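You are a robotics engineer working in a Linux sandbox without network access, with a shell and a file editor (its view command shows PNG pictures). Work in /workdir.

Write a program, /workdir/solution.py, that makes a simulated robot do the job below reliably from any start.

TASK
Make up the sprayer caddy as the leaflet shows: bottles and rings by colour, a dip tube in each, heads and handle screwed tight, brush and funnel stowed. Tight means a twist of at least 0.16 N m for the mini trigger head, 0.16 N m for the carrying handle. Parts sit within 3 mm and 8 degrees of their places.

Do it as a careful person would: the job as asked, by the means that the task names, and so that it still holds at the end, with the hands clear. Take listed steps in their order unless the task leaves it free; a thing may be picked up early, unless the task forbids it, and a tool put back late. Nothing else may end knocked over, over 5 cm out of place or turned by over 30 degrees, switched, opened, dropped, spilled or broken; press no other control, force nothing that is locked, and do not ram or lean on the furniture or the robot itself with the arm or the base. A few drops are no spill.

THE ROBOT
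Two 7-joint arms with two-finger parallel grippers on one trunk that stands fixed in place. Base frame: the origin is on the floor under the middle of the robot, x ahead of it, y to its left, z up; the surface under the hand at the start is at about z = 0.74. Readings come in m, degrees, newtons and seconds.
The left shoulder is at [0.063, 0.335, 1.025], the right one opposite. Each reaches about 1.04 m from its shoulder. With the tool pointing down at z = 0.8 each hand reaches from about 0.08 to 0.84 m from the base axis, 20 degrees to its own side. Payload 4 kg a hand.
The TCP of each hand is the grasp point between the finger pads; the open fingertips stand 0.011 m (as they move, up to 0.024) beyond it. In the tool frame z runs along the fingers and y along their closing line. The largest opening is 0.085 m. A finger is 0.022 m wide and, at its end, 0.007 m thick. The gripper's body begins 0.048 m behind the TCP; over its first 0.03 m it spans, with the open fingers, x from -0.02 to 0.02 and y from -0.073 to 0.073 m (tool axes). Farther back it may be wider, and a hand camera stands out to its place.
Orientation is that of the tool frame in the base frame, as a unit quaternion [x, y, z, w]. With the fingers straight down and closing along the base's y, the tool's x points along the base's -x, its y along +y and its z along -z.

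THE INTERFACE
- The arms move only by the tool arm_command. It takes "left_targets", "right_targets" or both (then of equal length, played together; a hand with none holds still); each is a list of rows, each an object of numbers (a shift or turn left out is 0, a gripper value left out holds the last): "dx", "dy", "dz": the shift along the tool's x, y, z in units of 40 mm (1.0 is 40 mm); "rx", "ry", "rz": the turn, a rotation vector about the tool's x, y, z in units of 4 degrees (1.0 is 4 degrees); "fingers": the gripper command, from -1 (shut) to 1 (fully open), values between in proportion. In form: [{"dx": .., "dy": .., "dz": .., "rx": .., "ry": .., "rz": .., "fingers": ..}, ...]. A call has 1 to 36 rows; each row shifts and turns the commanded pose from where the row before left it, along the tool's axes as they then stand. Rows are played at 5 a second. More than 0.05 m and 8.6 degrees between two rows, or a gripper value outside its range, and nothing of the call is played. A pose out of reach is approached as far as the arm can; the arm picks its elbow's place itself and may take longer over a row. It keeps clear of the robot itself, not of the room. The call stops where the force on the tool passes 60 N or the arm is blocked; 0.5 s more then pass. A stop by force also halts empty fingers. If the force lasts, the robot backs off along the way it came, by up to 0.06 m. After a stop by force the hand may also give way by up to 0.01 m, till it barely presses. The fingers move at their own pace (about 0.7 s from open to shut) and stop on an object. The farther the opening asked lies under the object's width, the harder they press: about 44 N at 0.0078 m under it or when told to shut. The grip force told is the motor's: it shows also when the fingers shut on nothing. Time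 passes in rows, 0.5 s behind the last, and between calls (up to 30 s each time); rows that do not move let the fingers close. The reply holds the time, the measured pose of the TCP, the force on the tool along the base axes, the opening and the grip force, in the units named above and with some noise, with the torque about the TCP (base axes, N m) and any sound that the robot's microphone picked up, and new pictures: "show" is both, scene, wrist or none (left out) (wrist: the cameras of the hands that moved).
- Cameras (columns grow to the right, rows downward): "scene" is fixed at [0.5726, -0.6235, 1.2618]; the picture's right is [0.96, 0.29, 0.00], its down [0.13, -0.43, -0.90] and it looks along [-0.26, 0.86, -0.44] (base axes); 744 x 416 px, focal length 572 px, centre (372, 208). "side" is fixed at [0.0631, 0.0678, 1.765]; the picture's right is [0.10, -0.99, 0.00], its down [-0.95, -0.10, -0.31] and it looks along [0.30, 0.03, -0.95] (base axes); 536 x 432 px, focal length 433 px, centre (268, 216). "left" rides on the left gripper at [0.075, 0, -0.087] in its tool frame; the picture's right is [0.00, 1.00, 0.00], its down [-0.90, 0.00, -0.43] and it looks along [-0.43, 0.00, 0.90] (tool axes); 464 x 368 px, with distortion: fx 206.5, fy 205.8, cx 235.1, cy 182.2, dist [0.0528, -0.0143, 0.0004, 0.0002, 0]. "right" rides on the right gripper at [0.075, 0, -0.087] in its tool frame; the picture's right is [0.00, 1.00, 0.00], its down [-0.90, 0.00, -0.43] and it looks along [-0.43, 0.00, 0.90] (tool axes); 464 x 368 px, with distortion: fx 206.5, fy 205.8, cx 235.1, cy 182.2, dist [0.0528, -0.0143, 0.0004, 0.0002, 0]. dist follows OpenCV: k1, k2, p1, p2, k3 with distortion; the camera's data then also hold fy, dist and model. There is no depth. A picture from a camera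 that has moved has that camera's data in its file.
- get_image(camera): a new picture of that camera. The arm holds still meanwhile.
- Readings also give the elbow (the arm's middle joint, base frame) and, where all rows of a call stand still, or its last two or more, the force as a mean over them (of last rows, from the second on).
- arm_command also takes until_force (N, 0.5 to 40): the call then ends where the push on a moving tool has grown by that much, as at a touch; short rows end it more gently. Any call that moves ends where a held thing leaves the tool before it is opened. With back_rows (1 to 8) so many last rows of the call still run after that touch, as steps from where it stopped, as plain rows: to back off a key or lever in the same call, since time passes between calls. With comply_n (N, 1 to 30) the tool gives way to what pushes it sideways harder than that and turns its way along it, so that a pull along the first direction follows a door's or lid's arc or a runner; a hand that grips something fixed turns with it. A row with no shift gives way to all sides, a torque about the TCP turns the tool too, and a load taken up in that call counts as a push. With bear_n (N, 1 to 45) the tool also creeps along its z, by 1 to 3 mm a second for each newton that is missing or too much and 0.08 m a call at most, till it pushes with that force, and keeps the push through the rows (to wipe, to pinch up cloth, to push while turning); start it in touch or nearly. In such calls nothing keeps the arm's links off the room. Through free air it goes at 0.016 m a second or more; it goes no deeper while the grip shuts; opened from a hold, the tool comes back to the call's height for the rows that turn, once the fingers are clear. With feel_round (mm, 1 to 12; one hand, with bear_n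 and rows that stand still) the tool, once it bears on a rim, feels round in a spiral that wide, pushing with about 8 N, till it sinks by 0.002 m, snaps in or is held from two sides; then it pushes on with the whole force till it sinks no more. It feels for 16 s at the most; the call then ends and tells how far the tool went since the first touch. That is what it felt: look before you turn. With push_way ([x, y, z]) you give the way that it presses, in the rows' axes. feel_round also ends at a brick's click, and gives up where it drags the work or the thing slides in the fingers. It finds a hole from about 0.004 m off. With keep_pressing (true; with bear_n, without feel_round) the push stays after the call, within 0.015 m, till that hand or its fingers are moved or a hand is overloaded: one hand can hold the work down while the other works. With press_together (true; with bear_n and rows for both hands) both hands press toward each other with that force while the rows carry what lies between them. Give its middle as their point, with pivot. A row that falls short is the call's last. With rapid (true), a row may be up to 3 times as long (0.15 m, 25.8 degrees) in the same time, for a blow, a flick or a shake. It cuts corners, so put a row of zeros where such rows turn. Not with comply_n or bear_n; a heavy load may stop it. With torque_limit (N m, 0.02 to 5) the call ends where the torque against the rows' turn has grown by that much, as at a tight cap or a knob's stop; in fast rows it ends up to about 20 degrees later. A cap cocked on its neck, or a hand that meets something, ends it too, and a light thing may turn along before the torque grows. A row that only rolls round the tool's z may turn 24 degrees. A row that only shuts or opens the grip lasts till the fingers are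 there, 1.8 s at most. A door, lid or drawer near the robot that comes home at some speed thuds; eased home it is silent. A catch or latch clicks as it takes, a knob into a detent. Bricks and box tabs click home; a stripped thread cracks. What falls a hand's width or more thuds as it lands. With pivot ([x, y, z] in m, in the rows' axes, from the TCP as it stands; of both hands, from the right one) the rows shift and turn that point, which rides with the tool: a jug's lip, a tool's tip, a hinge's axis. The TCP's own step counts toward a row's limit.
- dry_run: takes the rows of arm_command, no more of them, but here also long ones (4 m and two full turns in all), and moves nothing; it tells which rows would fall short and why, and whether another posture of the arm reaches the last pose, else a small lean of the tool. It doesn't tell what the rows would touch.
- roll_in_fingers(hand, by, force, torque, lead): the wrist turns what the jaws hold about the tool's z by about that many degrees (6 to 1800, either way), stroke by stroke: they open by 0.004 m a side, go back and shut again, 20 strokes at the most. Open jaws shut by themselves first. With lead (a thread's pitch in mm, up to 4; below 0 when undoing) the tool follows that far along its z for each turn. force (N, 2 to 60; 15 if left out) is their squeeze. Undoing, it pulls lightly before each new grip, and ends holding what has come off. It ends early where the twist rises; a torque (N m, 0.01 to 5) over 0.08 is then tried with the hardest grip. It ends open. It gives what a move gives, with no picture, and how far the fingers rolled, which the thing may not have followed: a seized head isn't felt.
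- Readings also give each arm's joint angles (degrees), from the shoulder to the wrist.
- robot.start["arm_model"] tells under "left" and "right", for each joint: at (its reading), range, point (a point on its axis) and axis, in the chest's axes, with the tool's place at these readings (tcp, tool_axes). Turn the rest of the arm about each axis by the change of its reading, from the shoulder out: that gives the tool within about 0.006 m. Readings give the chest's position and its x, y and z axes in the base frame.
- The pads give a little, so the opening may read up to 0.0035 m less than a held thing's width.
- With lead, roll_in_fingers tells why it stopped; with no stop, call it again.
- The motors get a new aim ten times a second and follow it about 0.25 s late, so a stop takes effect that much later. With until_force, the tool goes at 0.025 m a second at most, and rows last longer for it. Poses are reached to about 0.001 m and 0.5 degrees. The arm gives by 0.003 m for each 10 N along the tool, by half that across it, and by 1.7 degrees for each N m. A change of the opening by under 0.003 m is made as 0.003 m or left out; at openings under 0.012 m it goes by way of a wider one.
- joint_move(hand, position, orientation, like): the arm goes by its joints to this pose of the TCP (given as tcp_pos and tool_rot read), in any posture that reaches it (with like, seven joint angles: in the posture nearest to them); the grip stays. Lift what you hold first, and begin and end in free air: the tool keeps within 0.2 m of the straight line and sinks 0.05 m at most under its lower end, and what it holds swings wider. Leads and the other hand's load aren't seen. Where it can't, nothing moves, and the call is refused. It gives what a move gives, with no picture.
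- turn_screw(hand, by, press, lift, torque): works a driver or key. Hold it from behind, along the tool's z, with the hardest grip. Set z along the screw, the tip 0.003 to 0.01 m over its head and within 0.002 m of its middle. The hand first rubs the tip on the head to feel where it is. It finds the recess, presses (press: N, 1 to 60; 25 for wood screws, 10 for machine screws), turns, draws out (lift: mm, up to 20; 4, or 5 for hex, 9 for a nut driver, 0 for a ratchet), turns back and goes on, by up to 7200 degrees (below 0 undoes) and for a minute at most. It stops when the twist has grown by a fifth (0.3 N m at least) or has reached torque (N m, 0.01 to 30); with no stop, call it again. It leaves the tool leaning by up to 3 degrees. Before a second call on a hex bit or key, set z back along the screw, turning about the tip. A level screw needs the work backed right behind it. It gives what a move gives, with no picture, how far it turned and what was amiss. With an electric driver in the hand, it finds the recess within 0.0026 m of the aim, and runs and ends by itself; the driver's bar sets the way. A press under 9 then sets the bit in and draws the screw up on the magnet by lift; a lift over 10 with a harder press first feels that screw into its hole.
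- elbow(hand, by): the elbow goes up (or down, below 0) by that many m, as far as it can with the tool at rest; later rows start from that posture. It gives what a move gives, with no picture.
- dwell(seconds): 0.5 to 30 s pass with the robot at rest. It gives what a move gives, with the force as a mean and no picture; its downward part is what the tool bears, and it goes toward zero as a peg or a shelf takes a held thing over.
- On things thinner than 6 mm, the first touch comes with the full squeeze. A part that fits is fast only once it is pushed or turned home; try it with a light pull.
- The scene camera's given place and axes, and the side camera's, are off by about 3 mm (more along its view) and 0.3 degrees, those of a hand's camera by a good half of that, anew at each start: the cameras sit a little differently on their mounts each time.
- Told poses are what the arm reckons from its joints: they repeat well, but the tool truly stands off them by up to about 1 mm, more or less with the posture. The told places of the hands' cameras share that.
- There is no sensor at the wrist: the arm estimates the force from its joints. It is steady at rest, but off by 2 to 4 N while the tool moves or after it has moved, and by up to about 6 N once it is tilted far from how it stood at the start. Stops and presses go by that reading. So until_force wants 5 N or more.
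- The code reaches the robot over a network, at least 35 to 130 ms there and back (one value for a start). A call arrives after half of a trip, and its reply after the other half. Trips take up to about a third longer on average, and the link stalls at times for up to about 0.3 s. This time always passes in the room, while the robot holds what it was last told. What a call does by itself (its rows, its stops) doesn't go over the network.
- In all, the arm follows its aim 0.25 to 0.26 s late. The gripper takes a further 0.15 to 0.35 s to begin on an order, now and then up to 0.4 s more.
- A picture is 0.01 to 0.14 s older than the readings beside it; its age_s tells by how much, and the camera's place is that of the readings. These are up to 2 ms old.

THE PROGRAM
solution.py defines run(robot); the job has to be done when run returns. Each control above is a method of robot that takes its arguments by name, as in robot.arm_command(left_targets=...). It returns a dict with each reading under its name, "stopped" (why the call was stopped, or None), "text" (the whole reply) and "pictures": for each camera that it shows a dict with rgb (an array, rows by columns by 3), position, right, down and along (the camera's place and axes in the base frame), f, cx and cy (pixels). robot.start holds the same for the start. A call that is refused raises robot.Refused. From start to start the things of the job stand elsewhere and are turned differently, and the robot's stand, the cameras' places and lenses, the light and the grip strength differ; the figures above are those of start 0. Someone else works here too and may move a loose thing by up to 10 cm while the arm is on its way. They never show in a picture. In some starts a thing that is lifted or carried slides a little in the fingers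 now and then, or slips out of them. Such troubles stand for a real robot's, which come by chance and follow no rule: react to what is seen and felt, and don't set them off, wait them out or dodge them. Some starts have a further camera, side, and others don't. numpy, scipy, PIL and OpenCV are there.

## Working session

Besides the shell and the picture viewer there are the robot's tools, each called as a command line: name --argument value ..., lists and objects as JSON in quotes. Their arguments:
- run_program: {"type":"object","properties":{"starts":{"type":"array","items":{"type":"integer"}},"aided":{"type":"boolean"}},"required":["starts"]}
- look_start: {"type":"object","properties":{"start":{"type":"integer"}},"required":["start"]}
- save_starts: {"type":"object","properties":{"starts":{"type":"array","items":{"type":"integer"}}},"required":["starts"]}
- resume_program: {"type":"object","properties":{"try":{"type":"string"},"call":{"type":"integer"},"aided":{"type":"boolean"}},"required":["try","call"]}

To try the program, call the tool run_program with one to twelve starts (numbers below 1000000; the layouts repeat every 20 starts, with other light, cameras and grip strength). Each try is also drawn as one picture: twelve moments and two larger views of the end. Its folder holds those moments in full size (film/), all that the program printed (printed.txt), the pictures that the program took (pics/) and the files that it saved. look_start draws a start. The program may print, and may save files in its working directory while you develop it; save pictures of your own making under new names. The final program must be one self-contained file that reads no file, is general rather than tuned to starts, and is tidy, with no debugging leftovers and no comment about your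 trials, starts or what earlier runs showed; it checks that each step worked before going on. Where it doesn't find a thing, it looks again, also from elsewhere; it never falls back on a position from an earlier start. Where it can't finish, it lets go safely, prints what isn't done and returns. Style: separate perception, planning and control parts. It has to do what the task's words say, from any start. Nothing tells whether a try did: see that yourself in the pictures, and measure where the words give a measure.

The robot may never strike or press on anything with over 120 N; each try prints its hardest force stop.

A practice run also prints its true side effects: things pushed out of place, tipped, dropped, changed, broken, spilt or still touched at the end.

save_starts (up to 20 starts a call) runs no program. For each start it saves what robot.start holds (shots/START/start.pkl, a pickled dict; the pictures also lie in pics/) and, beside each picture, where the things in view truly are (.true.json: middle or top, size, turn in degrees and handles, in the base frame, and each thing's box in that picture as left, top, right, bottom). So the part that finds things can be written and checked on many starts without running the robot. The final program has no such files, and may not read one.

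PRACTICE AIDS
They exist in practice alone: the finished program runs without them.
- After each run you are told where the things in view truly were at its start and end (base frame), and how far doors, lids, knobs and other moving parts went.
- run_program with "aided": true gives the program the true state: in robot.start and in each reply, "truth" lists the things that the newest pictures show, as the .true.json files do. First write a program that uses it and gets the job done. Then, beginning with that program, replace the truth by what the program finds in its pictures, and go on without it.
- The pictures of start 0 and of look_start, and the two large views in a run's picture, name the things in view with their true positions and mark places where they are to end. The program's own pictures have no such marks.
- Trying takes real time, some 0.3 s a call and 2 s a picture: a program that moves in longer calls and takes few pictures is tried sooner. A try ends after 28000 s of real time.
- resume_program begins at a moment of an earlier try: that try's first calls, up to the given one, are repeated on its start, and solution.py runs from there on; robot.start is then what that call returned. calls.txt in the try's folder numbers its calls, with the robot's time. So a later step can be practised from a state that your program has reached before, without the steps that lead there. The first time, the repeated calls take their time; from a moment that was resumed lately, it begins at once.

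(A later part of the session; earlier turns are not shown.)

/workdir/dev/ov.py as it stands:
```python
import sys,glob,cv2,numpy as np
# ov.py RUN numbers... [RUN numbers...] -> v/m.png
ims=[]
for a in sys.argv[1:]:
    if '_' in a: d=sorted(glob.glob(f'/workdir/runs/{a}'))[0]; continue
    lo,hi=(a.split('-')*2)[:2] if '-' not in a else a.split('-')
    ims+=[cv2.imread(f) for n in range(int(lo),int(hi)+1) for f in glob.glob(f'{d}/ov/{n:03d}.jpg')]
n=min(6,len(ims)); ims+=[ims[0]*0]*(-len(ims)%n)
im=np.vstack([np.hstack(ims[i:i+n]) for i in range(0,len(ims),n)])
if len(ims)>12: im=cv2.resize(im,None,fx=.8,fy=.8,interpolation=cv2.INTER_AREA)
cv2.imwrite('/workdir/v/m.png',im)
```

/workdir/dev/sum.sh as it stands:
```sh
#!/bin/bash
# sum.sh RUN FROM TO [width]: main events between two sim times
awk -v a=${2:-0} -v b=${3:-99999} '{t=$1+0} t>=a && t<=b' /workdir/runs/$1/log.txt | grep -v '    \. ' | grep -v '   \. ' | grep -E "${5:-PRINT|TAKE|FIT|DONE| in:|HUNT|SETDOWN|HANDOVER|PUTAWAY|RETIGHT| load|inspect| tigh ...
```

```bash
cd /workdir; python3 dev/ov.py 025_start9 40 47; cat src/c2_find.py
```

```text
# ======================================================================================
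# Perception: finding things
# ======================================================================================

def table_profile(views, xs, ys):
    """Each view's log colours on a grid over the table top; NaN where the view does not show it."""
    points = box(xs, ys, [TABLE])
    grids = []
    for view in views:
        pixels, depth = view.project(points)
        colours = np.log(sample(cv2.GaussianBlur(view.rgb.astype(np.float32), (0, 0), 0.8), pixels) + 12)
        colours[~view.covers(pixels, depth) | (sample(view.masked.astype(np.float32), pixels) > 0)] = np.nan
        grids.append(colours.reshape(len(xs), len(ys), 3))
    return np.array(grids)


def typical(samples):
    """For each row, the median of its valid samples, or 0 where there are too few."""
    return np.array([np.median(row[np.isfinite(row)]) if np.isfinite(row).sum() > 25 else 0.0 for row in samples])


def mount_error(views):
    """How a hand's camera sits off its told place, from where its pictures show the hand's own fingers."""
    first = views[0]
    fingers = Thing("fingers", pads_shape(first.openings[first.hand]), np.eye(4), hand=first.hand)
    fit_edges([Unknown(fingers, 2.0, 0.02, pivot=CAMERA[:3, 3])], views, blurs=(4, 3, 2, 1.3, 0.9, 0.7))
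    camera = invert(first.tools[first.hand]) @ first.pose
    return invert(camera) @ invert(fingers.pose) @ camera


def find_wall(views):
    """The y of the wall on the left, from the dark line at its foot; None if no such line shows."""
    ys = np.arange(0.36, 0.76, 0.002)
    grids = table_profile(views, np.arange(0.3, 0.85, 0.005), ys).mean(axis=3)
    valleys = np.minimum(grids[..., 16:], grids[..., :-16]) - grids[..., 8:-8]
    depths = typical(valleys.reshape(-1, len(ys) - 16).T)
    return ys[np.argmax(depths) + 8] if depths.max() > 0.025 else None


class Evidence:
    """What some views say for or against each tone, leaving out what known things account for."""

    def __init__(self, views, known):
        self.views, self.known = list(views), list(known)
        self._maps = {}

    def only(self, views):
        part = Evidence(views, self.known)
        part._maps = self._maps
        return part

    def map(self, view, tone):
        """From -1 (not that tone) to 1 for each pixel; 0 where the pixel tells nothing."""
        if (view, tone) not in self._maps:
            values = view.tone(tone).astype(np.float32) / 255
            values = values * 1.6 - 0.6 if tone == "white" else values * 2 - 1
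            alike = {"black", "dark"} if tone in ("black", "dark") else None if tone == "print" else {tone}
            backdrops = [thing for thing in self.known if thing.kind == "leaflet"]
            explained = view.silhouette(self.known, alike) | view.silhouette(backdrops)
            if tone == "orange":
                values[view.silhouette(self.known, {"wood"}) & (values < 0.9)] = -0.5
            values[explained] = np.minimum(values[explained], 0)
            values[view.masked] = 0
            self._maps[view, tone] = values
        return self._maps[view, tone]

    def layer(self, tone, height, xs, ys):
        """The views' mean evidence for a tone on a level grid."""
        points = box(xs, ys, [height])
        total, count = np.zeros(len(points), np.float32), np.zeros(len(points), np.float32)
        for view in self.views:
            pixels, depth = view.project(points)
            values = sample(self.map(view, tone), pixels) * view.covers(pixels, depth)
            total += values
            count += values != 0
        return ((total - 0.5) / (count + 0.5)).reshape(len(xs), len(ys))

    def match(self, thing, poses):
        """For each pose, how well the thing's tones meet the pictures (-1 to 1), and how much of it was seen."""
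        skin = thing.shape.skin
        total, seen = np.zeros((2, len(skin), len(poses)))
        for view in self.views:
            placed = view.tools[thing.hand] @ poses if thing.hand else poses
            R, t = placed[:, :3, :3], placed[:, :3, 3]
            sight = np.argmax((np.einsum("nji,nj->ni", R, view.eye - t) - thing.shape.centre) @ Shape.SIGHTS.T, axis=1)
            for k, (tone, (points, areas)) in enumerate(skin.items()):
                world = points @ R.transpose(0, 2, 1) + t[:, None]
                pixels, depth = view.project(world)
                share = areas[sight] * view.covers(pixels, depth)
                if not share.any():
                    continue
                if len(poses) == 1:
                    share[0] *= ~view.hidden(world[0], self.known)
                values = sample(self.map(view, tone), pixels)
                total[k] += np.sum(share * np.where(share > 0, values, np.maximum(values, 0)), axis=1)
                seen[k] += np.sum(np.maximum(share, 0) * np.where(values == 0, 0.3, 1), axis=1)
        return all_of(total / (seen + 0.2)) - 0.1 / (seen.mean(axis=0) + 0.2), seen.mean(axis=0)


def all_of(scores):
    """Joins the scores of several tones so that none of them may be missing."""
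    return 0.6 * np.mean(scores, axis=0) + 0.4 * np.min(scores, axis=0)


def resting_poses(thing, floor, askew):
    """Poses in which the thing rests on a floor or, if askew, leans at any angle, with its centre over the origin."""
    shape, turns, ups = thing.shape, KINDS[thing.kind].turns, KINDS[thing.kind].ups
    if askew:
        ups = spread_directions(20) if turns else [turn(Y, angle) @ Z for angle in range(0, 181, 20)]
    poses = []
    for up in ups:
        period = 360 if abs(up[2]) < 0.999 else 360 / turns if turns else 1
        step = np.clip(np.degrees(0.008 / shape.radius) * (1.7 if thing.kind == "head" or askew else 1), 3, 30)
        for yaw in np.arange(0, period, step):
            R = turn(Z, yaw) @ swing(up, Z)
            poses.append(pose([*-(R @ shape.centre)[:2], floor - (shape.corners @ R[2]).min()], R))
    return np.array(poses)


def propose(evidence, thing, poses, area, count):
    """Slides each pose over the area and returns the placings that the evidence favours most."""
    cell = np.clip(thing.shape.radius / 20, 4 * MM, 10 * MM)
    rim = int(1.1 * thing.shape.radius / cell) + 3
    xs, ys = (np.arange(low - rim * cell, high + rim * cell, cell) for low, high in area.T)
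    rows, columns = len(xs) - 2 * rim, len(ys) - 2 * rim
    layers, found = {}, []
    for T in poses:
        from_above = Shape.SIGHTS @ T[2, :3] > 0.75
        votes = np.zeros((len(thing.shape.skin), rows, columns), np.float32)
        for k, (tone, (points, areas)) in enumerate(thing.shape.skin.items()):
            weights = areas[from_above].mean(axis=0)
            count_here = 10 + 50 // len(votes)
            marks = (np.arange(count_here) + 0.5) * np.abs(weights).sum() / count_here
            chosen = np.searchsorted(np.cumsum(np.abs(weights)), marks)
            for point, inside in zip(carry(T, points[chosen]), weights[chosen] > 0):
                level = round(max(point[2], TABLE) / (2 * cell))
                if (tone, level) not in layers:
                    layer = evidence.layer(tone, level * 2 * cell, xs, ys)
                    layers[tone, level] = {True: layer, False: -np.maximum(layer, 0)}
                i, j = np.round(point[:2] / cell).astype(int) + rim
                votes[k] += layers[tone, level][inside][i:i + rows, j:j + columns]
            votes[k] /= max(1, np.sum(weights[chosen] > 0))
        votes = all_of(votes)
        peaks = np.argwhere((votes == cv2.dilate(votes, np.ones((7, 7), np.uint8))) & (votes > -0.9))
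        for i, j in peaks[np.argsort(-votes[tuple(peaks.T)])[:8]]:
            found.append((votes[i, j], shifted(T, [xs[i + rim], ys[j + rim], 0])))
    found.sort(key=lambda entry: -entry[0])
    return np.array([T for _, T in found[:count]]).reshape(-1, 4, 4)


def difference(thing, A, B):
    """How far the thing's surface moves, at most, between two poses; turns that cannot be seen do not count."""
    turns, shape = KINDS[thing.kind].turns, thing.shape
    if not turns:
        ends = np.array([[0, 0, shape.low[2]], [0, 0, shape.high[2]]])
        return np.linalg.norm(carry(A, ends) - carry(B, ends), axis=1).max()
    corners = box(*np.c_[shape.low, shape.high])
    return min(np.linalg.norm(carry(A, corners) - carry(B @ pose(rotation=turn(Z, 360 * k / turns)), corners), axis=1).max()
               for k in range(turns))


def distinct(thing, poses, apart, count):
    """The first poses that differ from all those before them."""
    kept = []
    for T in poses:
        if all(difference(thing, T, other) > apart for other in kept):
            kept.append(T)
            if len(kept) == count:
                break
    return np.array(kept).reshape(-1, 4, 4)


def jitter(thing, poses, shift, tilt, random):
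    """The poses, each moved at random and turned about the thing's centre."""
    spins = Rotation.from_rotvec(np.radians(tilt) * random.normal(size=(len(poses), 3))).as_matrix()
    centres = poses[:, :3, :3] @ thing.shape.centre + poses[:, :3, 3]
    moved = poses.copy()
    moved[:, :3, :3] = spins @ poses[:, :3, :3]
    moved[:, :3, 3] = centres - moved[:, :3, :3] @ thing.shape.centre + np.multiply(shift, MM) * random.normal(size=centres.shape)
    return moved


def climb(evidence, thing, poses, shift, tilt, rounds=6, tries=14):
    """Improves each pose's match by ever smaller random steps; the best come first."""
    random = np.random.default_rng(1)
    for scale in np.geomspace(1, 0.25, rounds):
        trials = jitter(thing, np.repeat(poses, tries, axis=0), scale * np.array(shift), scale * np.array(tilt), random)
        trials[::tries] = poses
        scores = evidence.match(thing, trials)[0]
        if not thing.hand:
            lowest = (trials[:, 2, :3] @ thing.shape.corners.T).min(axis=1) + trials[:, 2, 3]
            scores -= 40 * np.maximum(TABLE - 1 * MM - lowest, 0)
        scores = scores.reshape(-1, tries)
        poses = trials.reshape(-1, tries, 4, 4)[np.arange(len(poses)), scores.argmax(axis=1)]
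    return poses[np.argsort(-scores.max(axis=1))]


@dataclass
class Sighting:
    thing: Thing
    match: float = -1.0     # of its tones
    support: float = 0.0    # of its edges
    in_sight: bool = False  # whether the views show enough of its place to tell

    @property
    def quality(self):
        return 0.4 * self.match + 0.6 * self.support

    @property
    def credible(self):
        least = 0.3 if self.thing.kind == "leaflet" else 0.42 if self.match >= 0.15 else 0.53
        return self.support >= least


def examine(evidence, thing, shift, tilt, pivot=None, blurs=(3.0, 2.0, 1.3, 0.9, 0.7)):
    """Fits the thing's edges from where it is thought to be, and judges the result."""
    unknown = Unknown(thing, shift, tilt, pivot)
    fit_edges([unknown], evidence.views, evidence.known, blurs=blurs)
    match, seen = evidence.match(thing, thing.pose[None])
    return Sighting(thing, match[0], unknown.support * min(1, unknown.seen / 30), unknown.seen >= 30 and seen[0] > 0.3)


def stands(thing):
    return thing.pose[2, 2] > 0.9999


def freedom(thing):
    """How far (mm) and about which axes (degrees) a resting thing may differ from a rough pose."""
    spread = min(12, np.degrees(0.005 / thing.shape.radius))
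    if stands(thing):
        return (3, 3, 0.7), (0.01, 0.01, spread)
    return (3, 3, 3), (spread if thing.kind in ("head", "funnel") else spread / 2,) * 3


def polish(evidence, sighting, shift, tilt, tries=3):
    """Starts the fit anew from nearby poses, in case it stuck short of the best one."""
    random = np.random.default_rng(2)
    rolls = (0, 18, -18) if sighting.thing.kind == "head" else (0,)
    for k in range(len(rolls) + tries):
        thing = sighting.thing
        if k < len(rolls):
            T = thing.pose @ pose(rotation=turn(Z, rolls[k]))
        else:
            T = jitter(thing, thing.pose[None], shift, tilt, random)[0]
        sighting = max(sighting, examine(evidence, thing.at(T, thing.hand), shift, tilt), key=lambda option: option.quality)
    return sighting


def is_vacant(thing, poses, known):
    """For each pose, whether no known thing is there already."""
    centres = poses[:, :3, :3] @ thing.shape.centre + poses[:, :3, 3]
    vacant = np.ones(len(poses), bool)
    for other in known if len(poses) else ():
        if not other.hand:
            vacant &= other.shape.distance(carry(invert(other.pose), centres)) > -2 * MM
            vacant &= (other.kind != thing.kind) | (np.linalg.norm(centres - other.centre, axis=1) > 15 * MM)
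    return vacant


def search(views, known, thing, area, floors, guesses=(), askew=False):
    """The best sighting of a thing that rests on one of the floors in the area, or at one of the guessed poses."""
    kind, evidence = thing.kind, Evidence(views, known)
    count = 2 if askew or kind in ("leaflet", "rack", "board") else 1

    def around(T):
        return evidence.only(view for view in views if view.covers(*view.project(carry(T, thing.shape.centre)), border=-60))

    poses = np.vstack([resting_poses(thing, floor, askew) for floor in floors])
    if kind == "leaflet":
        poses = poses[poses[:, 0, 0] > 0.85]
    poses = propose(evidence, thing, poses, area, 600 * count)
    many = dict(head=6, funnel=2).get(kind, 1)
    poses = poses[is_vacant(thing, poses, known)]
    poses = poses[np.argsort(-evidence.match(thing, poses)[0])] if len(poses) else poses
    poses = distinct(thing, poses[:200 * count], max(15 * MM, 0.2 * thing.shape.radius), 5 * many * count)
    poses = [climb(around(T), thing, T[None], *freedom(thing.at(T)))[0] for T in poses]
    poses.sort(key=lambda T: -around(T).match(thing, np.array([T, T]))[0][0])
    sightings = [examine(around(T), thing.at(T), *freedom(thing.at(T))) for T in poses[:(2 + many) * count] + list(guesses)]
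    best = max(sightings, key=lambda sighting: (sighting.credible, sighting.quality), default=Sighting(thing))
    if best.in_sight:
        best = polish(around(best.thing.pose), best, *freedom(best.thing), tries=4 * (many > 1) * (1 + (best.support < 0.62)))
    return best
```

View /workdir/v/m.png

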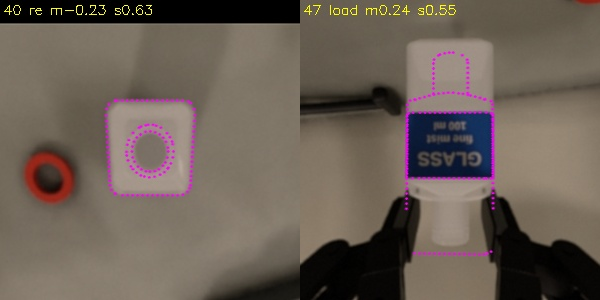

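```bash
cd /workdir; python3 dev/ov.py 025_start9 41 42 43 44 45 46; cat src/c1_vision.py
```

```text
# ======================================================================================
# Perception: pictures
# ======================================================================================

TABLE = 0.74


def ramp(values, start, end):
    return np.clip((values - start) / (end - start), 0, 1)


def sample(image, pixels):
    """Bilinear values of an image at (..., 2) pixel positions."""
    flat = pixels.reshape(-1, 2).astype(np.float32)
    padded = np.vstack([flat, np.zeros((-len(flat) % 256, 2), np.float32)]).reshape(-1, 256, 2)
    values = cv2.remap(image, padded, None, cv2.INTER_LINEAR, borderMode=cv2.BORDER_REPLICATE)
    return values.reshape(-1, *image.shape[2:])[:len(flat)].reshape(pixels.shape[:-1] + image.shape[2:])


class View:
    """A picture with its camera's pose and the state of both hands when it was taken."""

    # Tones with a hue: middle and half width of the hue in degrees, and the saturation from which they count.
    HUES = dict(red=(2, 10, 0.35), orange=(21, 9, 0.70), wood=(29, 10, 0.33), yellow=(49, 9, 0.40),
                green=(126, 28, 0.20), teal=(178, 20, 0.30), blue=(221, 18, 0.30))

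    def __init__(self, picture, mount_error, hand, tools, openings, table_colour=None):
        self.rgb = picture["rgb"]
        self.size = np.array(self.rgb.shape[1::-1])
        axes = orthonormal(np.array([picture["right"], picture["down"], picture["along"]]).T)
        self.pose = pose(picture["position"], axes) @ mount_error
        self.focal = np.array([picture["f"], picture.get("fy", picture["f"])])
        self.middle = np.array([picture["cx"], picture["cy"]]) - 0.5
        self.distortion = np.array(picture.get("dist", np.zeros(5)), float)
        self.hand, self.tools, self.openings = hand, dict(tools), dict(openings)
        self.table_colour = self._measure_table(table_colour)
        self._tones = {}

    @property
    def eye(self):
        return self.pose[:3, 3]

    def project(self, points):
        """Pixel positions and depths of points given in the base frame."""
        local = (points - self.eye) @ self.pose[:3, :3]
        depth = local[..., 2]
        xy = local[..., :2] / np.maximum(depth, 0.01)[..., None]
        r2 = np.minimum(np.sum(xy * xy, axis=-1, keepdims=True), 2.5)
        k1, k2, p1, p2 = self.distortion[:4]
        xy = xy * (1 + r2 * (k1 + k2 * r2) + 2 * (xy @ [[p2], [p1]])) + r2 * [p2, p1]
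        return xy * self.focal + self.middle, depth

    def covers(self, pixels, depth, border=2):
        return (depth > 0.02) & np.all((pixels > border) & (pixels < self.size - 1 - border), axis=-1)

    def placed(self, thing):
        """The thing's pose in the base frame at the time of the picture."""
        return self.tools[thing.hand] @ thing.pose if thing.hand else thing.pose

    def shift(self, thing, moved):
        """How far the picture of a thing moves with it, in pixels."""
        A, B = self.placed(thing), self.placed(moved)
        if not KINDS[thing.kind].turns:
            B = pose(B[:3, 3], swing(A[:3, 2], B[:3, 2]) @ A[:3, :3])
        before, after = (self.project(carry(T, thing.shape.probes))[0] for T in (A, B))
        return np.sqrt(np.mean(np.sum((after - before) ** 2, axis=1)))

    @cached_property
    def grippers(self):
        return [Thing("gripper", hand_shape(round(self.openings[hand], 3), hand != self.hand), np.eye(4), hand=hand)
                for hand in self.tools]

    def hidden(self, points, things, slack=0.35 * MM):
        """Which points lie behind one of the things."""
        hidden = np.zeros(len(points), bool)
        for thing in things:
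            back = invert(self.placed(thing))
            eye, local = carry(back, self.eye), carry(back, points)
            rays = local - eye
            share = np.clip(rays @ (thing.shape.centre - eye) / np.sum(rays * rays, axis=1), 0, 1)
            near = np.linalg.norm(eye + share[:, None] * rays - thing.shape.centre, axis=1) < thing.shape.radius
            near &= ~hidden
            if near.any():
                hidden[near] = thing.shape.hides(eye, local[near], slack)
        return hidden

    def silhouette(self, things, tones=None, grow=2):
        """The pixels that the things cover; with tones, only their solids of these tones."""
        mask = np.zeros(self.rgb.shape[:2], np.uint8)
        for thing in things:
            for solid in thing.shape.faces:
                if tones is None or solid.tone in tones:
                    pixels, depth = self.project(carry(self.placed(thing), solid.corners))
                    if depth.min() > 0.012:
                        cv2.fillConvexPoly(mask, cv2.convexHull(np.round(pixels).astype(np.int32)), 1)
        return cv2.dilate(mask, np.ones((2 * grow + 1,) * 2, np.uint8)) > 0

    @cached_property
    def masked(self):
        return self.silhouette(self.grippers, grow=3)

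    def _measure_table(self, before):
        """The colour of the bare table, which is the white balance of this picture."""
        points = box(np.arange(0.3, 0.72, 0.006), np.arange(-0.25, 0.47, 0.006), [TABLE])
        pixels, depth = self.project(points)
        pixels = pixels[self.covers(pixels, depth)].astype(int)
        pixels = pixels[~self.masked[pixels[:, 1], pixels[:, 0]]]
        colours = np.log(self.rgb[pixels[:, 1], pixels[:, 0]] + 4.0)
        colours = colours[np.ptp(colours, axis=1) < 0.5]
        if len(colours) < 300:
            return before if before is not None else np.median(self.rgb, axis=(0, 1))
        colour = np.median(colours, axis=0) if before is None else np.log(before + 4.0)
        for _ in range(3):
            offsets = colours - colour
            alike = offsets[(np.ptp(offsets, axis=1) < 0.09) & (np.abs(offsets.mean(axis=1)) < 0.45)]
            if len(alike) > 150:
                colour = colour + np.median(alike, axis=0)
        return np.exp(colour) - 4.0

    def _hue_saturation_value(self):
        return cv2.split(cv2.cvtColor((self.rgb / self.table_colour).astype(np.float32), cv2.COLOR_RGB2HSV))

    def _table_level(self, saturation, value):
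        """The brightness of the table round each pixel, shadows and all."""
        small = value[2::4, 2::4]
        plain = (saturation[2::4, 2::4] < 0.12) & (small > 0.7) & (small < 1.55) & ~self.masked[2::4, 2::4]
        level = np.full_like(small, 2.0)
        for _ in range(4):
            weight = (plain & (small < 1.18 * level)).astype(np.float32)
            total, count = (cv2.GaussianBlur(layer, (0, 0), 6) for layer in (small * weight, weight))
            level = (total + 0.02) / (count + 0.02)
        return cv2.resize(level, tuple(self.size))

    def tone(self, name):
        """How well each pixel fits a tone, from 0 to 255."""
        if name not in self._tones:
            hue, saturation, value = self._hue_saturation_value()
            if name in self.HUES:
                middle, width, least = self.HUES[name]
                fit = (ramp(np.abs(wrap(hue - middle)), width + 4, width - 3)
                       * ramp(saturation, least - 0.1, least + 0.08) * ramp(value, 0.12, 0.25))
                if name == "wood":
                    fit *= ramp(saturation, 0.9, 0.78)
                fit = cv2.morphologyEx(fit.astype(np.float32), cv2.MORPH_CLOSE, np.ones((3, 3), np.uint8))
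            elif name == "milky":
                fit = (0.55 * self.tone("pale") + 0.45 * self.tone("white")) / 255
            elif name == "pale":
                fit = ramp(value, 0.5, 0.8) * ramp(saturation, 0.35, 0.2)
            elif name == "print":
                paper = cv2.morphologyEx(cv2.blur(value, (3, 3)), cv2.MORPH_CLOSE, np.ones((61, 61), np.uint8))
                fit = ramp(cv2.blur(value, (5, 5)) / np.maximum(paper, 0.8), 0.85, 0.65)
            elif name == "white":
                fit = ramp(value / self._table_level(saturation, value), 1.03, 1.25) * ramp(saturation, 0.3, 0.18)
            else:
                fit = ramp(value, *((0.55, 0.38) if name == "black" else (0.7, 0.3))) * ramp(saturation * value, 0.2, 0.12)
            self._tones[name] = (255 * fit).astype(np.uint8)
        return self._tones[name]


# ======================================================================================
# Perception: fitting the edges of models to pictures
# ======================================================================================

def visible_edges(view, thing, others, step=2.5):
    """Points along the thing's visible edges: place, pixel, outward normal in the picture, depth and tone."""
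    T = view.placed(thing)
    edges, owners, sharp = thing.shape.edges
    to_eye = unit(carry(invert(T), view.eye) - edges[:, 0])
    facing = np.einsum("nkj,nj->nk", edges[:, 2:], to_eye)
    outline = facing[:, 0] * facing[:, 1] < 0
    keep = outline | (sharp & (facing.min(axis=1) > 0.1))
    edges, owners, outline, facing = edges[keep], owners[keep], outline[keep], facing[keep]
    starts, ends = carry(T, edges[:, 0]), carry(T, edges[:, 1])
    lengths = np.linalg.norm(view.project(ends)[0] - view.project(starts)[0], axis=1).clip(0, 400)
    limits = np.r_[0, np.cumsum(lengths)]
    step = max(step, limits[-1] / 600)
    marks = np.arange(step / 2, limits[-1], step)
    index = np.searchsorted(limits, marks) - 1
    along = (ends - starts)[index]
    points = starts[index] + along * ((marks - limits[index]) / lengths[index])[:, None]
    pixels, depth = view.project(points)
    normals = unit(view.project(points + 0.2 * MM * unit(along))[0] - pixels) @ [[0, 1], [-1, 0]]
    outward = np.sum(edges[:, 2:] * np.abs(facing[:, ::-1, None]), axis=1)[index] @ T[:3, :3].T
    normals *= np.sign(np.sum((view.project(points + 0.2 * MM * unit(outward))[0] - pixels) * normals, axis=1) + 1e-9)[:, None]
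    keep = view.covers(pixels, depth, 4)
    keep[keep] = ~view.hidden(points[keep], [thing])
    keep[keep] = ~view.hidden(points[keep], [other for other in others if other is not thing])
    if thing.kind != "fingers":
        keep[keep] = ~view.hidden(points[keep], view.grippers, slack=-1 * MM)
    else:
        local = carry(invert(T), points)
        keep &= (local[:, 2] > thing.shape.low[2] + 0.1 * MM) | (local[:, 0] > thing.shape.high[0] - 0.1 * MM)
    if not thing.hand:
        keep &= points[:, 2] > TABLE - 3 * MM
    shaded = ("white", "milky") if thing.hand else ()
    tones = np.array([None if face.tone in shaded else face.tone for face in thing.shape.faces], object)[owners]
    is_mark = owners >= len(thing.shape.solids)
    tones[~outline & ~is_mark] = None
    return points[keep], pixels[keep], normals[keep], depth[keep], tones[index][keep]


def edge_candidates(view, pixels, normals, tones, reach):
    """Offsets along the normals, in pixels, where the picture has an edge, and how much each one counts."""
    offsets = np.arange(-reach - 1.5, reach + 1.6, 0.5)
    line = pixels[:, None] + offsets[:, None] * normals[:, None]
    beside = (normals @ [[0, 1], [-1, 0]])[:, None]
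    image = view.rgb.astype(np.float32)
    profile = sum(sample(image, line + k * beside) for k in (-1, 0, 1)) / 3
    contrast = np.linalg.norm(profile[:, 3:] - profile[:, :-3], axis=2)
    before, peak, after = contrast[:, :-2], contrast[:, 1:-1], contrast[:, 2:]
    places = (offsets[:-3] + 0.75)[1:-1] + 0.25 * np.clip((after - before) / np.maximum(2 * peak - before - after, 1e-6), -1, 1)
    relative = peak / (profile.mean(axis=2)[:, 2:-3] + 40)
    weights = np.where((peak > before) & (peak >= after), ramp(relative, 0.025, 0.16), 0)
    neighbours = cv2.dilate(peak.astype(np.float32), np.ones((1, 11), np.uint8))
    weights *= ramp(peak / np.maximum(neighbours, 1e-6), 0.15, 0.6)
    best = np.argsort(-weights, axis=1)[:, :5]
    places, weights = np.take_along_axis(places, best, 1), np.take_along_axis(weights, best, 1)
    drop = np.zeros_like(weights)
    for tone in set(tones) - {None}:
        rows = tones == tone
        spots = pixels[rows, None] + places[rows, :, None] * normals[rows, None]
        inside, outside = (sample(view.tone(tone), spots + k * normals[rows, None]) / 255 for k in (-1.7, 1.7))
        drop[rows] = inside - outside
    return places, weights * np.interp(drop, [-0.5, 0, 0.5], [0.15, 0.45, 1.0])


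@dataclass(eq=False)
class Unknown:
    """A thing whose pose is sought, with the spread (mm and degrees, along its frame's parent axes) it may have."""
    thing: Thing
    shift: tuple
    tilt: tuple
    pivot: np.ndarray = None
    support: float = 0.0      # share of its visible edges that the pictures bear out
    seen: int = 0             # number of visible edge points
    per_view: dict = field(default_factory=dict)


def nudge(T, change, pivot):
    R = Rotation.from_rotvec(change[3:]).as_matrix()
    return pose(pivot + R @ (T[:3, 3] - pivot) + change[:3], R @ T[:3, :3])


def fit_edges(unknowns, views, others=(), floating=(), blurs=(3.0, 2.0, 1.3, 0.9, 0.7)):
    """Moves the unknowns' things so that their edges meet the pictures' edges.

    The cameras of the floating views may move a little too, so that these only tell how the things stand to each other.
    """
    floating = list(floating)
    things = [unknown.thing for unknown in unknowns]
    others = things + [other for other in others if other not in things]
    spreads = [np.r_[np.broadcast_to(u.shift, 3) * MM, np.radians(np.broadcast_to(u.tilt, 3))] for u in unknowns]
    spreads += [np.r_[[1.5 * MM] * 3, [np.radians(0.15)] * 3]] * len(floating)
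    prior = np.concatenate(spreads) ** -2.0
    moved = np.zeros(len(prior))
    pivots = [u.thing.centre if u.pivot is None else np.array(u.pivot, float) for u in unknowns]
    for blur in blurs:
        blocks = []
        for (k, unknown), view in itertools.product(enumerate(unknowns), views):
            thing = unknown.thing
            points, pixels, normals, depth, tones = visible_edges(view, thing, others)
            if not len(points):
                continue
            rays = (pixels - view.middle) / view.focal
            pull = np.c_[normals, -np.sum(normals * rays, axis=1)] @ view.pose[:3, :3].T * (view.focal[0] / depth)[:, None]
            parent = view.tools[thing.hand] if thing.hand else np.eye(4)
            J = np.zeros((len(points), len(prior)))
            J[:, 6 * k:6 * k + 3] = pull @ parent[:3, :3]
            J[:, 6 * k + 3:6 * k + 6] = np.cross(points - carry(parent, pivots[k]), pull) @ parent[:3, :3]
            if view in floating and thing.hand != view.hand:
                v = 6 * (len(unknowns) + floating.index(view))
                J[:, v:v + 6] = -np.hstack([pull, np.cross(points - view.eye, pull)])
            blocks.append((unknown, view, J, *edge_candidates(view, pixels, normals, tones, np.ceil(2.5 * blur))))
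        if not blocks:
            break
        J, places, weights = (np.vstack([block[i] for block in blocks]) for i in (2, 3, 4))
        change = np.zeros(len(prior))
        for _ in range(6):
            odds = weights * np.exp(-0.5 * ((places - (J @ change)[:, None]) / blur) ** 2)
            total = odds.sum(axis=1)
            target = np.sum(odds * places, axis=1) / np.maximum(total, 1e-9)
            weighted = J.T * total / (total + 0.12) / (0.5 + 0.6 * blur) ** 2
            change = np.linalg.solve(weighted @ J + np.diag(prior), weighted @ target - prior * moved)
        moved += change
        for k, thing in enumerate(things):
            thing.pose = nudge(thing.pose, change[6 * k:6 * k + 6], pivots[k])
            pivots[k] = pivots[k] + change[6 * k:6 * k + 3]
        for k, view in enumerate(floating, len(things)):
            view.pose = nudge(view.pose, change[6 * k:6 * k + 6], view.eye)
    for unknown in unknowns:
        unknown.per_view = {}
    for unknown, view, J, places, weights in blocks:
        met = ramp(weights, 0.03, 0.3) * np.exp(-0.5 * ((places - (J @ change)[:, None]) / 0.8) ** 2)
        unknown.per_view[view] = (met.max(axis=1).mean(), len(met))
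    for unknown in unknowns:
        unknown.seen = sum(count for _, count in unknown.per_view.values())
        unknown.support = sum(share * count for share, count in unknown.per_view.values()) / max(unknown.seen, 1)
```

View /workdir/v/m.png

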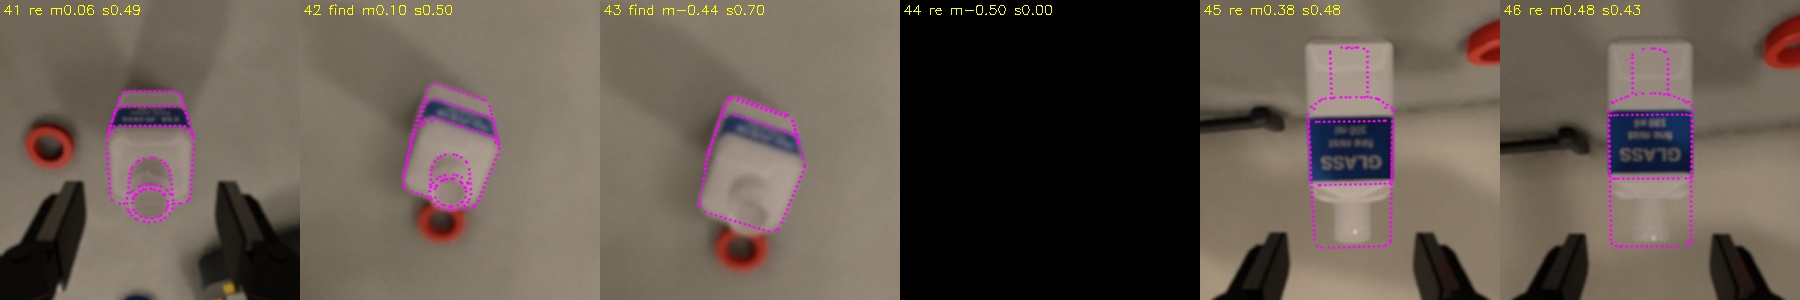

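```bash
cd /workdir; cat dev/cp.py; echo S8; dev/sum.sh 025_start8 1640 1720 190 | head -20;  awk '{t=$1+0} t>=1660 && t<=1680' runs/025_start8/log.txt | cut -c1-240 | head -20; echo S0;  dev/sum.sh 025_start0 1500 2300 190 | grep -i funnel | head -20
```

```text
from dv import *
class FakeRobot:
    Refused=Exception
    def __init__(s,start): s.start=start
def load_cp(run,call):
    cp=pickle.load(open(sorted(glob.glob(f'/workdir/runs/{run}*/cp/{call}.pkl'))[0],'rb')); j=Job(FakeRobot(cp['start'])); sc=j.scene
    sc.wall=cp['wall']; sc.things=[make(k,P,c) for k,P,c,h in cp['things']]; j.body.mounts=cp['mounts']
    for x,(i,spin,done) in zip(sc.slots,cp['slots']): x.part=None if i is None else sc.things[i]; x.spin=spin; x.done=done
    return j
def load_views(run,want):
    out={}; f=open(sorted(glob.glob(f'/workdir/runs/{run}*/views.pkl'))[0],'rb')
    while True:
        try: i,cam,pic,png,mount,tools,openings,col,things=pickle.load(f)
        except EOFError: return out
        if i in want and cam in HANDS:
            v=View(dict(pic,rgb=cv2.imdecode(png,1)),mount,cam,tools,openings,col); v.things=[make(k,P,c).at(P,h) for k,P,c,h in things]; out[i]=v
def sd(st): return st and (f"{st.hand} tilt {angle_between(st.tool[:3,2],-Z):.0f} w{st.grasp.width/MM:.0f} at {st.tool[:3,3]} cost {st.cost:.2f}" if isinstance(st,Stop) else f"meet {st.taker} {st.cost:.2f}")
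S8
1647s c1000 u103  tight handle from 90 turned 1084 spin 86
1653s c1005 u103  inspect handle True m0.10 s0.76 d[ 0.5 -2.1  1.9] r[-0.5  0.1 -0. ]  v165 ov170
1653s c1005 u103 DONE handle
1653s c1005 u104 TAKE funnel left tilt 4 w5 at [ 0.3925 -0.1924  0.8273] cost 0.43 open 0.019 rise 0.032 0.0015
1676s c1022 u105  load funnel m0.20 s0.77 d[-0.9  0.3 -0.1] r[ 0.4 -1.   0. ] [ -0.9 -19.4  80.1] truth-est [-0.4  0.1 -1.5] tilt 1 v169  px1.1 ov174
1676s c1022 u105 FIT funnel left tilt 1 w5 at [0.5438 0.2078 0.8363] cost 0.78 open 0.019 rise 0.025
1692s c1031 u105 PRINT Trouble: the left hand met something on its way.
1694s c1033 u106 FIT funnel left tilt 1 w5 at [0.5438 0.2082 0.8363] cost 1.02 open 0.019 rise 0.025
1707s c1042 u106 PRINT Trouble: the left hand met something on its way.
1709s c1044 u106 FIT funnel left tilt 1 w5 at [0.5436 0.2082 0.8363] cost 1.32 open 0.019 rise 0.025
1660s c1009 u104    . arm_c l 2  [ 0.4095 -0.1153  0.8954] F [-2.0, 1.7, 2.0] Mz -0.11 w 0.0192 0.0 q [53 42 -2 73  6 65 43]
1660s c1010 u104  recheck rack True m0.34 s0.83 d[ 0.2 -0.2  0. ] r[ 0.   0.  -0.2]  v166 
1660s c1010 u104  recheck brush True m-0.18 s0.69 d[-1.7  1.7  0. ] r[ 0.   0.  -0.7] truth-est [ 0.2 -0.1  0. ] tilt 0 v166 
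1660s c1010 u104  recheck funnel True m0.36 s0.96 d[0. 0. 0.] r[0. 0. 0.] truth-est [-3.5 -1.1  0.1] tilt 0 v166 ov171
1664s c1011 u104    . arm_c l 9 {'until_force': 12.0} [ 0.3897 -0.1935  0.8719] F [0.8, 1.2, 2.3] Mz -0.05 w 0.0192 0.1 q [59 51 -2 60  6 70 38]
1666s c1012 u104    . arm_c l 2  [ 0.3896 -0.1936  0.8721] F [0.7, 1.1, 2.4] Mz -0.05 w 0.0192 0.1 q [59 51 -2 60  6 70 38]
1666s c1013 u104  recheck rack True m0.59 s0.83 d[ 0.2 -0.   0. ] r[-0. -0.  0.]  v167 
1666s c1013 u104  recheck brush True m0.15 s0.74 d[ 0.8 -0.2  0. ] r[-0.  -0.  -2.9] truth-est [-0.6  0.2  0. ] tilt 0 v167 
1666s c1013 u104  recheck funnel True m0.46 s0.91 d[-4.5 -2.8  1.2] r[-2.7  2.6  0.1] truth-est [-0.5  0.2 -1.2] tilt 0 v167 ov172
1667s c1014 u104    . arm_c l 1 {'until_force': 12.0} [ 0.3916 -0.1907  0.8745] F [-0.5, 0.1, 0.4] Mz 0.01 w 0.0192 0.0 q [56 50 -4 61  3 68 40]
1668s c1015 u104    . arm_c l 2  [ 0.3911 -0.191   0.8742] F [-0.8, 0.9, 1.8] Mz 0.02 w 0.0192 0.2 q [56 50 -4 61  3 68 40]
1668s c1016 u104  recheck rack True m0.70 s0.85 d[ 0. -0.  0.] r[ 0.  0. -0.]  v168 
1668s c1016 u105  recheck brush True m0.27 s0.76 d[ 0. -0.  0.] r[-0.   0.  -3.2] truth-est [-0.6  0.2  0. ] tilt 0 v168 
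1668s c1016 u105  recheck funnel True m0.47 s0.89 d[ 0.1  0.  -0. ] r[-0.   0.   0.9] truth-est [-0.6  0.2 -1.1] tilt 0 v168 ov173
1669s c1017 u105    . arm_c l 1 {'until_force': 12.0} [ 0.3911 -0.1909  0.8743] F [-0.8, 1.9, 0.3] Mz -0.02 w 0.0192 0.1 q [56 50 -4 61  3 68 40]
1671s c1018 u105    . arm_c l 9 {'until_force': 7.0} [ 0.3919 -0.1918  0.829 ] F [0.8, -0.5, 1.0] Mz 0.0 w 0.0189 0.0 q [56 53 -4 64  4 63 39]
1673s c1019 u105    . arm_c l 1  [ 0.3918 -0.1919  0.8292] F [0.6, -0.5, 0.8] Mz -0.01 w 0.0067 33.7 q [56 53 -4 64  4 63 39]
1675s c1020 u105    . arm_c l 7 {'until_force': 12.0} [ 0.3919 -0.1912  0.8815] F [-2.1, 0.7, -1.4] Mz -0.04 w 0.0067 34.0 q [56 50 -2 60  2 70 40]
1676s c1021 u105    . arm_c l 2  [ 0.3921 -0.1912  0.8815] F [-2.2, 0.5, -1.5] Mz -0.05 w 0.0067 33.4 q [56 50 -3 60  2 70 40]
1676s c1022 u105  load funnel m0.20 s0.77 d[-0.9  0.3 -0.1] r[ 0.4 -1.   0. ] [ -0.9 -19.4  80.1] truth-est [-0.4  0.1 -1.5] tilt 1 v169  px1.1 ov174
S0
1592s c926 u104 TAKE funnel left tilt 2 w5 at [ 0.3218 -0.1226  0.8291] cost 0.33 open 0.019 rise 0.032 0.0015
1620s c943 u105  load funnel m0.15 s0.68 d[-0.8 -0.  -0.2] r[-0.2 -0.6 -0. ] [-0.5 19.7 80. ] truth-est [ 1.7  2.1 -0.3] tilt 1 v144  px0.6 ov160
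1620s c943 u106 FIT funnel left tilt 1 w5 at [0.3576 0.2066 0.8361] cost 0.89 open 0.019 rise 0.025
1636s c950 u107  load funnel m0.20 s0.88 d[ 0.3 -1.3  0.5] r[-0.1  0.4 -0. ] [ 0.6 18.4 80.6] truth-est [-1.   0.7 -0.3] tilt 1 v146 SLID px2.2 ov162
1653s c965 u107  in: funnel False calls 15 d[-0.1 -0.3 20.1] r[-0.1  0.2  0.1] seat [0.3709 0.1925 0.756 ]
1657s c966 u107 PRINT Trouble: the funnel does not go in.
1659s c968 u109 SETDOWN funnel left tilt 72 w5 at [0.3312 0.3487 0.7687] cost 1.37 open 0.019 rise 0.015
1669s c971 u115 SETDOWN funnel left tilt 72 w5 at [0.3312 0.3487 0.7687] cost 1.67 open 0.019 rise 0.015
1675s c973 u119 SETDOWN funnel left tilt 72 w5 at [0.3312 0.3487 0.7687] cost 1.97 open 0.019 rise 0.015
1681s c975 u123 SETDOWN funnel left tilt 72 w5 at [0.3312 0.3487 0.7687] cost 2.27 open 0.019 rise 0.015
1687s c977 u126 SETDOWN funnel left tilt 72 w5 at [0.3312 0.3487 0.7687] cost 2.57 open 0.019 rise 0.015
1692s c979 u130 SETDOWN funnel left tilt 72 w5 at [0.3312 0.3487 0.7687] cost 2.87 open 0.019 rise 0.015
1698s c981 u134 SETDOWN funnel left tilt 72 w5 at [0.3312 0.3487 0.7687] cost 3.17 open 0.019 rise 0.015
1704s c983 u136 PUTAWAY funnel
1704s c983 u136 SETDOWN funnel left tilt 72 w5 at [0.3312 0.3487 0.7687] cost 3.47 open 0.019 rise 0.015
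1708s c985 u138 PUTAWAY funnel
1708s c985 u138 SETDOWN funnel left tilt 72 w5 at [0.3312 0.3487 0.7687] cost 3.77 open 0.019 rise 0.015
1712s c987 u140 PUTAWAY funnel
1712s c987 u140 SETDOWN funnel left tilt 72 w5 at [0.3312 0.3487 0.7687] cost 4.07 open 0.019 rise 0.015
1715s c989 u141 PUTAWAY funnel
```

```bash
cd /workdir; echo S7; dev/sum.sh 025_start7 1480 1900 200 "PRINT|TAKE|FIT|DONE| in:|HUNT|SETDOWN|HANDOVER|PUTAWAY|RETIGHT| load|inspect| tight|offered|search|recheck handle" | head -70
```

```text
S7
1484s c826 u96 TAKE handle right tilt 5 w14 at [0.3721 0.0662 0.7721] cost 0.02 open 0.028 rise 0.016 0.0015
1496s c831 u96  recheck handle True m0.22 s0.78 d[0. 0. 0.] r[0. 0. 0.]  v131 ov151
1503s c834 u96  recheck handle True m0.56 s0.75 d[ 1.  -0.1 -0.6] r[ 2.1 -2.9  0.2]  v132 ov152
1505s c837 u97  recheck handle True m0.65 s0.76 d[ 0.1  0.2 -0. ] r[ 0.1 -0.1 -0. ]  v133 ov153
1515s c842 u97 PRINT Trouble: the right hand did not get hold of the handle.
1532s c855 u97  recheck handle True m0.55 s0.74 d[ 1.3  0.9 -0. ] r[-0.1 -0.4 -0.3]  v136 ov154
1532s c855 u99 TAKE handle right tilt 30 w14 at [0.3783 0.0585 0.7743] cost 0.13 open 0.028 rise 0.016 0.0015
1543s c860 u99  recheck handle True m0.22 s0.67 d[0. 0. 0.] r[0. 0. 0.]  v137 ov155
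1550s c863 u99  recheck handle True m0.49 s0.69 d[-1.  -1.4  0.1] r[1.2 1.2 0.3]  v138 ov156
1560s c868 u100 PRINT Trouble: the right hand did not get hold of the handle.
1578s c881 u100  recheck handle True m0.54 s0.73 d[-4.5 12.5 -0. ] r[-0.3 -0.4 -1.7]  v141 ov157
1578s c881 u102 TAKE handle right tilt 29 w14 at [0.3649 0.0837 0.7742] cost 0.14 open 0.028 rise 0.016 0.0015
1590s c886 u102  recheck handle True m0.18 s0.70 d[ 7.3  6.9 28. ] r[ 3.7 -0.3  0.2]  v142 ov158
1596s c889 u102  recheck handle True m0.31 s0.48 d[-12.1  -0.5 -20.2] r[ 2.2  2.3 -0.4]  v143 ov159
1599s c892 u103  recheck handle True m0.52 s0.57 d[ 2.8 -6.1 -7.9] r[-1.4 -3.7  1.5]  v144 ov160
1602s c895 u103  recheck handle True m0.56 s0.60 d[ 0.1  0.  -0. ] r[-1.1 -0.2 -0.1]  v145 ov161
1611s c900 u103 PRINT Trouble: the right hand did not get hold of the handle.
1628s c913 u103  recheck handle True m0.55 s0.73 d[ 2.6 -2.   0. ] r[-3.1  1.9 -0.8]  v148 ov162
1628s c913 u105 TAKE handle right tilt 2 w14 at [0.3916 0.0865 0.7762] cost 0.14 open 0.028 rise 0.016 0.0015
1639s c918 u105  recheck handle True m0.40 s0.77 d[0. 0. 0.] r[0. 0. 0.]  v149 ov163
1645s c921 u105  recheck handle True m0.58 s0.78 d[-0.9 -1.5 -0. ] r[-0.8 -0.4  0.2]  v150 ov164
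1654s c926 u105 PRINT Trouble: the right hand did not get hold of the handle.
1673s c939 u106  recheck handle True m0.56 s0.75 d[1.7 1.  0. ] r[-0.2  0.2 -0.2]  v153 ov165
1673s c939 u107 TAKE handle right tilt 39 w14 at [0.3589 0.0679 0.769 ] cost 0.25 open 0.028 rise 0.016 0.0015
1685s c944 u108  recheck handle True m-0.50 s0.00 d[0. 0. 0.] r[0. 0. 0.]  v154 ov166
1695s c947 u108  recheck handle False m0.10 s0.27 d[0. 0. 0.] r[0. 0. 0.]  v155 ov167
1695s c947 u108 PRINT Not where it was: handle.
1715s c959 u109 search handle m0.54 s0.73 True [0.3694 0.0739 0.7512] tilt 91  ov168
1715s c959 u109 HUNT handle None 0
1715s c959 u111 TAKE handle right tilt 39 w14 at [0.359  0.0681 0.7691] cost 0.22 open 0.028 rise 0.016 0.0015
1728s c964 u111  recheck handle True m-0.68 s0.03 d[0. 0. 0.] r[0. 0. 0.]  v159 ov169
1737s c967 u111  recheck handle False m0.05 s0.30 d[0. 0. 0.] r[0. 0. 0.]  v160 ov170
1737s c967 u111 PRINT Not where it was: handle.
1756s c979 u112 search handle m0.54 s0.73 True [0.3693 0.0736 0.7514] tilt 91  ov171
1756s c979 u112 HUNT handle None 0
1756s c979 u114 TAKE handle right tilt 39 w14 at [0.3589 0.0678 0.7692] cost 0.23 open 0.028 rise 0.016 0.0015
1768s c984 u114  recheck handle True m-0.43 s0.00 d[0. 0. 0.] r[0. 0. 0.]  v164 ov172
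1778s c987 u114  recheck handle False m0.00 s0.26 d[0. 0. 0.] r[0. 0. 0.]  v165 ov173
1778s c987 u114 PRINT Not where it was: handle.
1796s c999 u115 search handle m0.55 s0.72 True [0.3694 0.0739 0.7511] tilt 91  ov174
1796s c999 u115 HUNT handle None 0
1796s c999 u117 TAKE handle right tilt 30 w14 at [0.366  0.0825 0.7742] cost 0.21 open 0.028 rise 0.016 0.0015
1812s c1004 u117  recheck handle True m0.55 s0.74 d[0. 0. 0.] r[0. 0. 0.]  v169 ov175
1819s c1007 u117  recheck handle True m0.57 s0.70 d[-0.3 -1.7 -0. ] r[-0.2 -0.3  0. ]  v170 ov176
1828s c1012 u117 PRINT Trouble: the right hand did not get hold of the handle.
1847s c1025 u118  recheck handle True m0.64 s0.71 d[ 5.2 -6.9  0. ] r[-0.1  0.6  0.6]  v173 ov177
1847s c1025 u119 TAKE handle right tilt 39 w14 at [0.3635 0.0601 0.769 ] cost 0.27 open 0.028 rise 0.016 0.0015
1860s c1030 u119  recheck handle True m-0.50 s0.00 d[0. 0. 0.] r[0. 0. 0.]  v174 ov178
1869s c1033 u120  recheck handle False m0.04 s0.31 d[0. 0. 0.] r[0. 0. 0.]  v175 ov179
1869s c1033 u120 PRINT Not where it was: handle.
1888s c1045 u120 search handle m0.57 s0.75 True [0.3741 0.0661 0.7514] tilt 91  ov180
1888s c1045 u120 HUNT handle None 0
1888s c1045 u122 TAKE handle right tilt 19 w14 at [0.3685 0.063  0.774 ] cost 0.26 open 0.028 rise 0.016 0.0015
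```

```bash
cd /workdir; awk '{t=$1+0} t>=1505 && t<=1515' runs/025_start7/log.txt | cut -c1-260 | head -12;  awk '{t=$1+0} t>=1551 && t<=1560' runs/025_start7/log.txt | cut -c1-260 | head -12; awk '{t=$1+0} t>=1680 && t<=1692' runs/025_start8/log.txt | cut -c1-260 | head -12; python3 dev/ov.py 025_start7 153 156 158 159 166 167; sed -n '/def handle/,/^def /p' src/b2_parts.py
```

```text
1505s c836 u96    . arm_c r 2  [0.3727 0.0658 0.8213] F [0.5, 0.1, 0.6] Mz 0.03 w 0.0281 0.1 q [ 51  41   0  91  -1  49 -21]
1505s c837 u97  recheck handle True m0.65 s0.76 d[ 0.1  0.2 -0. ] r[ 0.1 -0.1 -0. ]  v133 ov153
1506s c838 u97    . arm_c r 1 {'until_force': 12.0} [0.3728 0.0658 0.8214] F [0.4, -0.9, 0.5] Mz 0.03 w 0.0281 0.1 q [ 51  41   0  92  -1  48 -20]
1508s c839 u97    . arm_c r 9 {'until_force': 7.0} [0.3726 0.0657 0.7762] F [0.7, -0.2, 3.5] Mz -0.02 w 0.0281 0.0 q [ 51  45   0  93  -1  42 -20]
1510s c840 u97    . arm_c r 1  [0.3729 0.0677 0.7804] F [0.1, -0.2, 6.9] Mz -0.01 w 0.0056 0.0 q [ 51  45   0  93  -1  43 -20]
1512s c841 u97    . arm_c r 1  [0.3728 0.0676 0.7805] F [0.5, -0.5, 0.8] Mz 0.0 w 0.0281 0.0 q [ 51  45   0  93  -1  43 -21]
1515s c842 u97    . arm_c r 5 {'until_force': 12.0} [0.3734 0.0678 0.8261] F [2.0, -0.3, 0.5] Mz 0.04 w 0.0281 0.1 q [ 51  41   0  91  -1  49 -21]
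1515s c842 u97 PRINT Trouble: the right hand did not get hold of the handle.
1551s c864 u99    . arm_c r 1 {'until_force': 12.0} [0.3908 0.037  0.8124] F [0.2, 0.8, 1.9] Mz 0.13 w 0.0281 0.1 q [ 14  46 -23 100 -25  39  19]
1554s c865 u99    . arm_c r 10 {'until_force': 7.0} [0.3778 0.0576 0.774 ] F [2.3, -1.5, 1.8] Mz 0.31 w 0.0281 0.0 q [ 16  51 -24 101 -25  33  20]
1556s c866 u99    . arm_c r 1  [0.3784 0.0576 0.7742] F [1.0, -2.7, 3.0] Mz 0.13 w 0.0065 0.0 q [ 16  51 -24 101 -25  33  20]
1557s c867 u99    . arm_c r 1  [0.3784 0.0576 0.7742] F [0.9, -2.1, 2.0] Mz 0.13 w 0.0276 0.1 q [ 16  51 -24 101 -25  33  20]
1560s c868 u99    . arm_c r 5 {'until_force': 12.0} [0.3919 0.0376 0.8127] F [1.2, 0.2, -0.3] Mz 0.1 w 0.0276 0.0 q [ 14  46 -23 100 -24  39  19]
1560s c868 u100 PRINT Trouble: the right hand did not get hold of the handle.
1681s c1024 u105    . arm_c l 11  [0.6031 0.2536 1.0302] F [-0.6, -1.3, -0.7] Mz 0.02 w 0.0067 33.2 q [  3  35  -8  61   4  85 118]
1682s c1025 u105    . arm_c l 2  [0.603  0.2537 0.9511] F [0.1, -0.2, 0.5] Mz 0.0 w 0.0067 33.5 q [  4  38  -6  71   3  73 119]
1682s c1025 u105     . off [-1.   0.7 -0.2]
1683s c1026 u105    . arm_c l 2  [0.6028 0.2539 0.9508] F [-1.2, -0.8, 0.0] Mz -0.01 w 0.0067 33.4 q [  4  38  -6  71   3  73 119]
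1683s c1026 u105     . off [-0.9  0.7 -0.4]
1683s c1027 u105  recheck caddy True m-0.09 s0.73 d[0.1 0.5 0. ] r[0.  0.  0.1] truth-est [-0.  -0.3  0. ] tilt 0 v170 
1683s c1027 u105  aim [0.5581 0.1961 0.746 ] d[0. 0. 0.] r[0. 0. 0.] ov175
1685s c1028 u105    . arm_c l 1  [0.6026 0.254  0.9904] F [-0.7, -0.8, 1.2] Mz 0.01 w 0.0067 32.6 q [  4  36  -6  66   3  79 119]
1686s c1029 u105    . arm_c l 2  [0.5436 0.2077 0.9902] F [0.0, 1.1, 0.3] Mz -0.02 w 0.0067 33.4 q [  9  29  -8  78   3  74 112]
1688s c1030 u105    . arm_c l 6 {'until_force': 12.0} [0.5439 0.2082 0.9312] F [-1.9, 2.6, 1.2] Mz -0.07 w 0.0067 33.8 q [  8  32  -8  84   4  64 112]
1692s c1031 u105    . arm_c l 7 {'until_force': 12.0} [0.5448 0.2098 0.879 ] F [-1.7, 2.6, 1.6] Mz 0.04 w 0.0067 34.1 q [  8  36  -9  90   4  55 112] stopped in row 7 (left hand): the force on the tool changed by as much as was asked; the commanded pose now li
1692s c1031 u105     . off [ 1.   1.5 15.7]
def handle_shape(_):
    """The foot is at the origin; the bar lies along x."""
    return Shape([Solid(lathe((19, 0), (19, 5), sides=32), "black"), Solid(lathe((9.5, 5), (7, 30)), "black"),
                  Solid(lathe((7, 30), (7, 134)), "black"),
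                  Solid(rounded(box((-27.8, 27.8), (-3.9, 3.9), (137, 145.8)), 4.2), "black")], [disc(4.5, 0)], 6)


def rack_shape(_):
```

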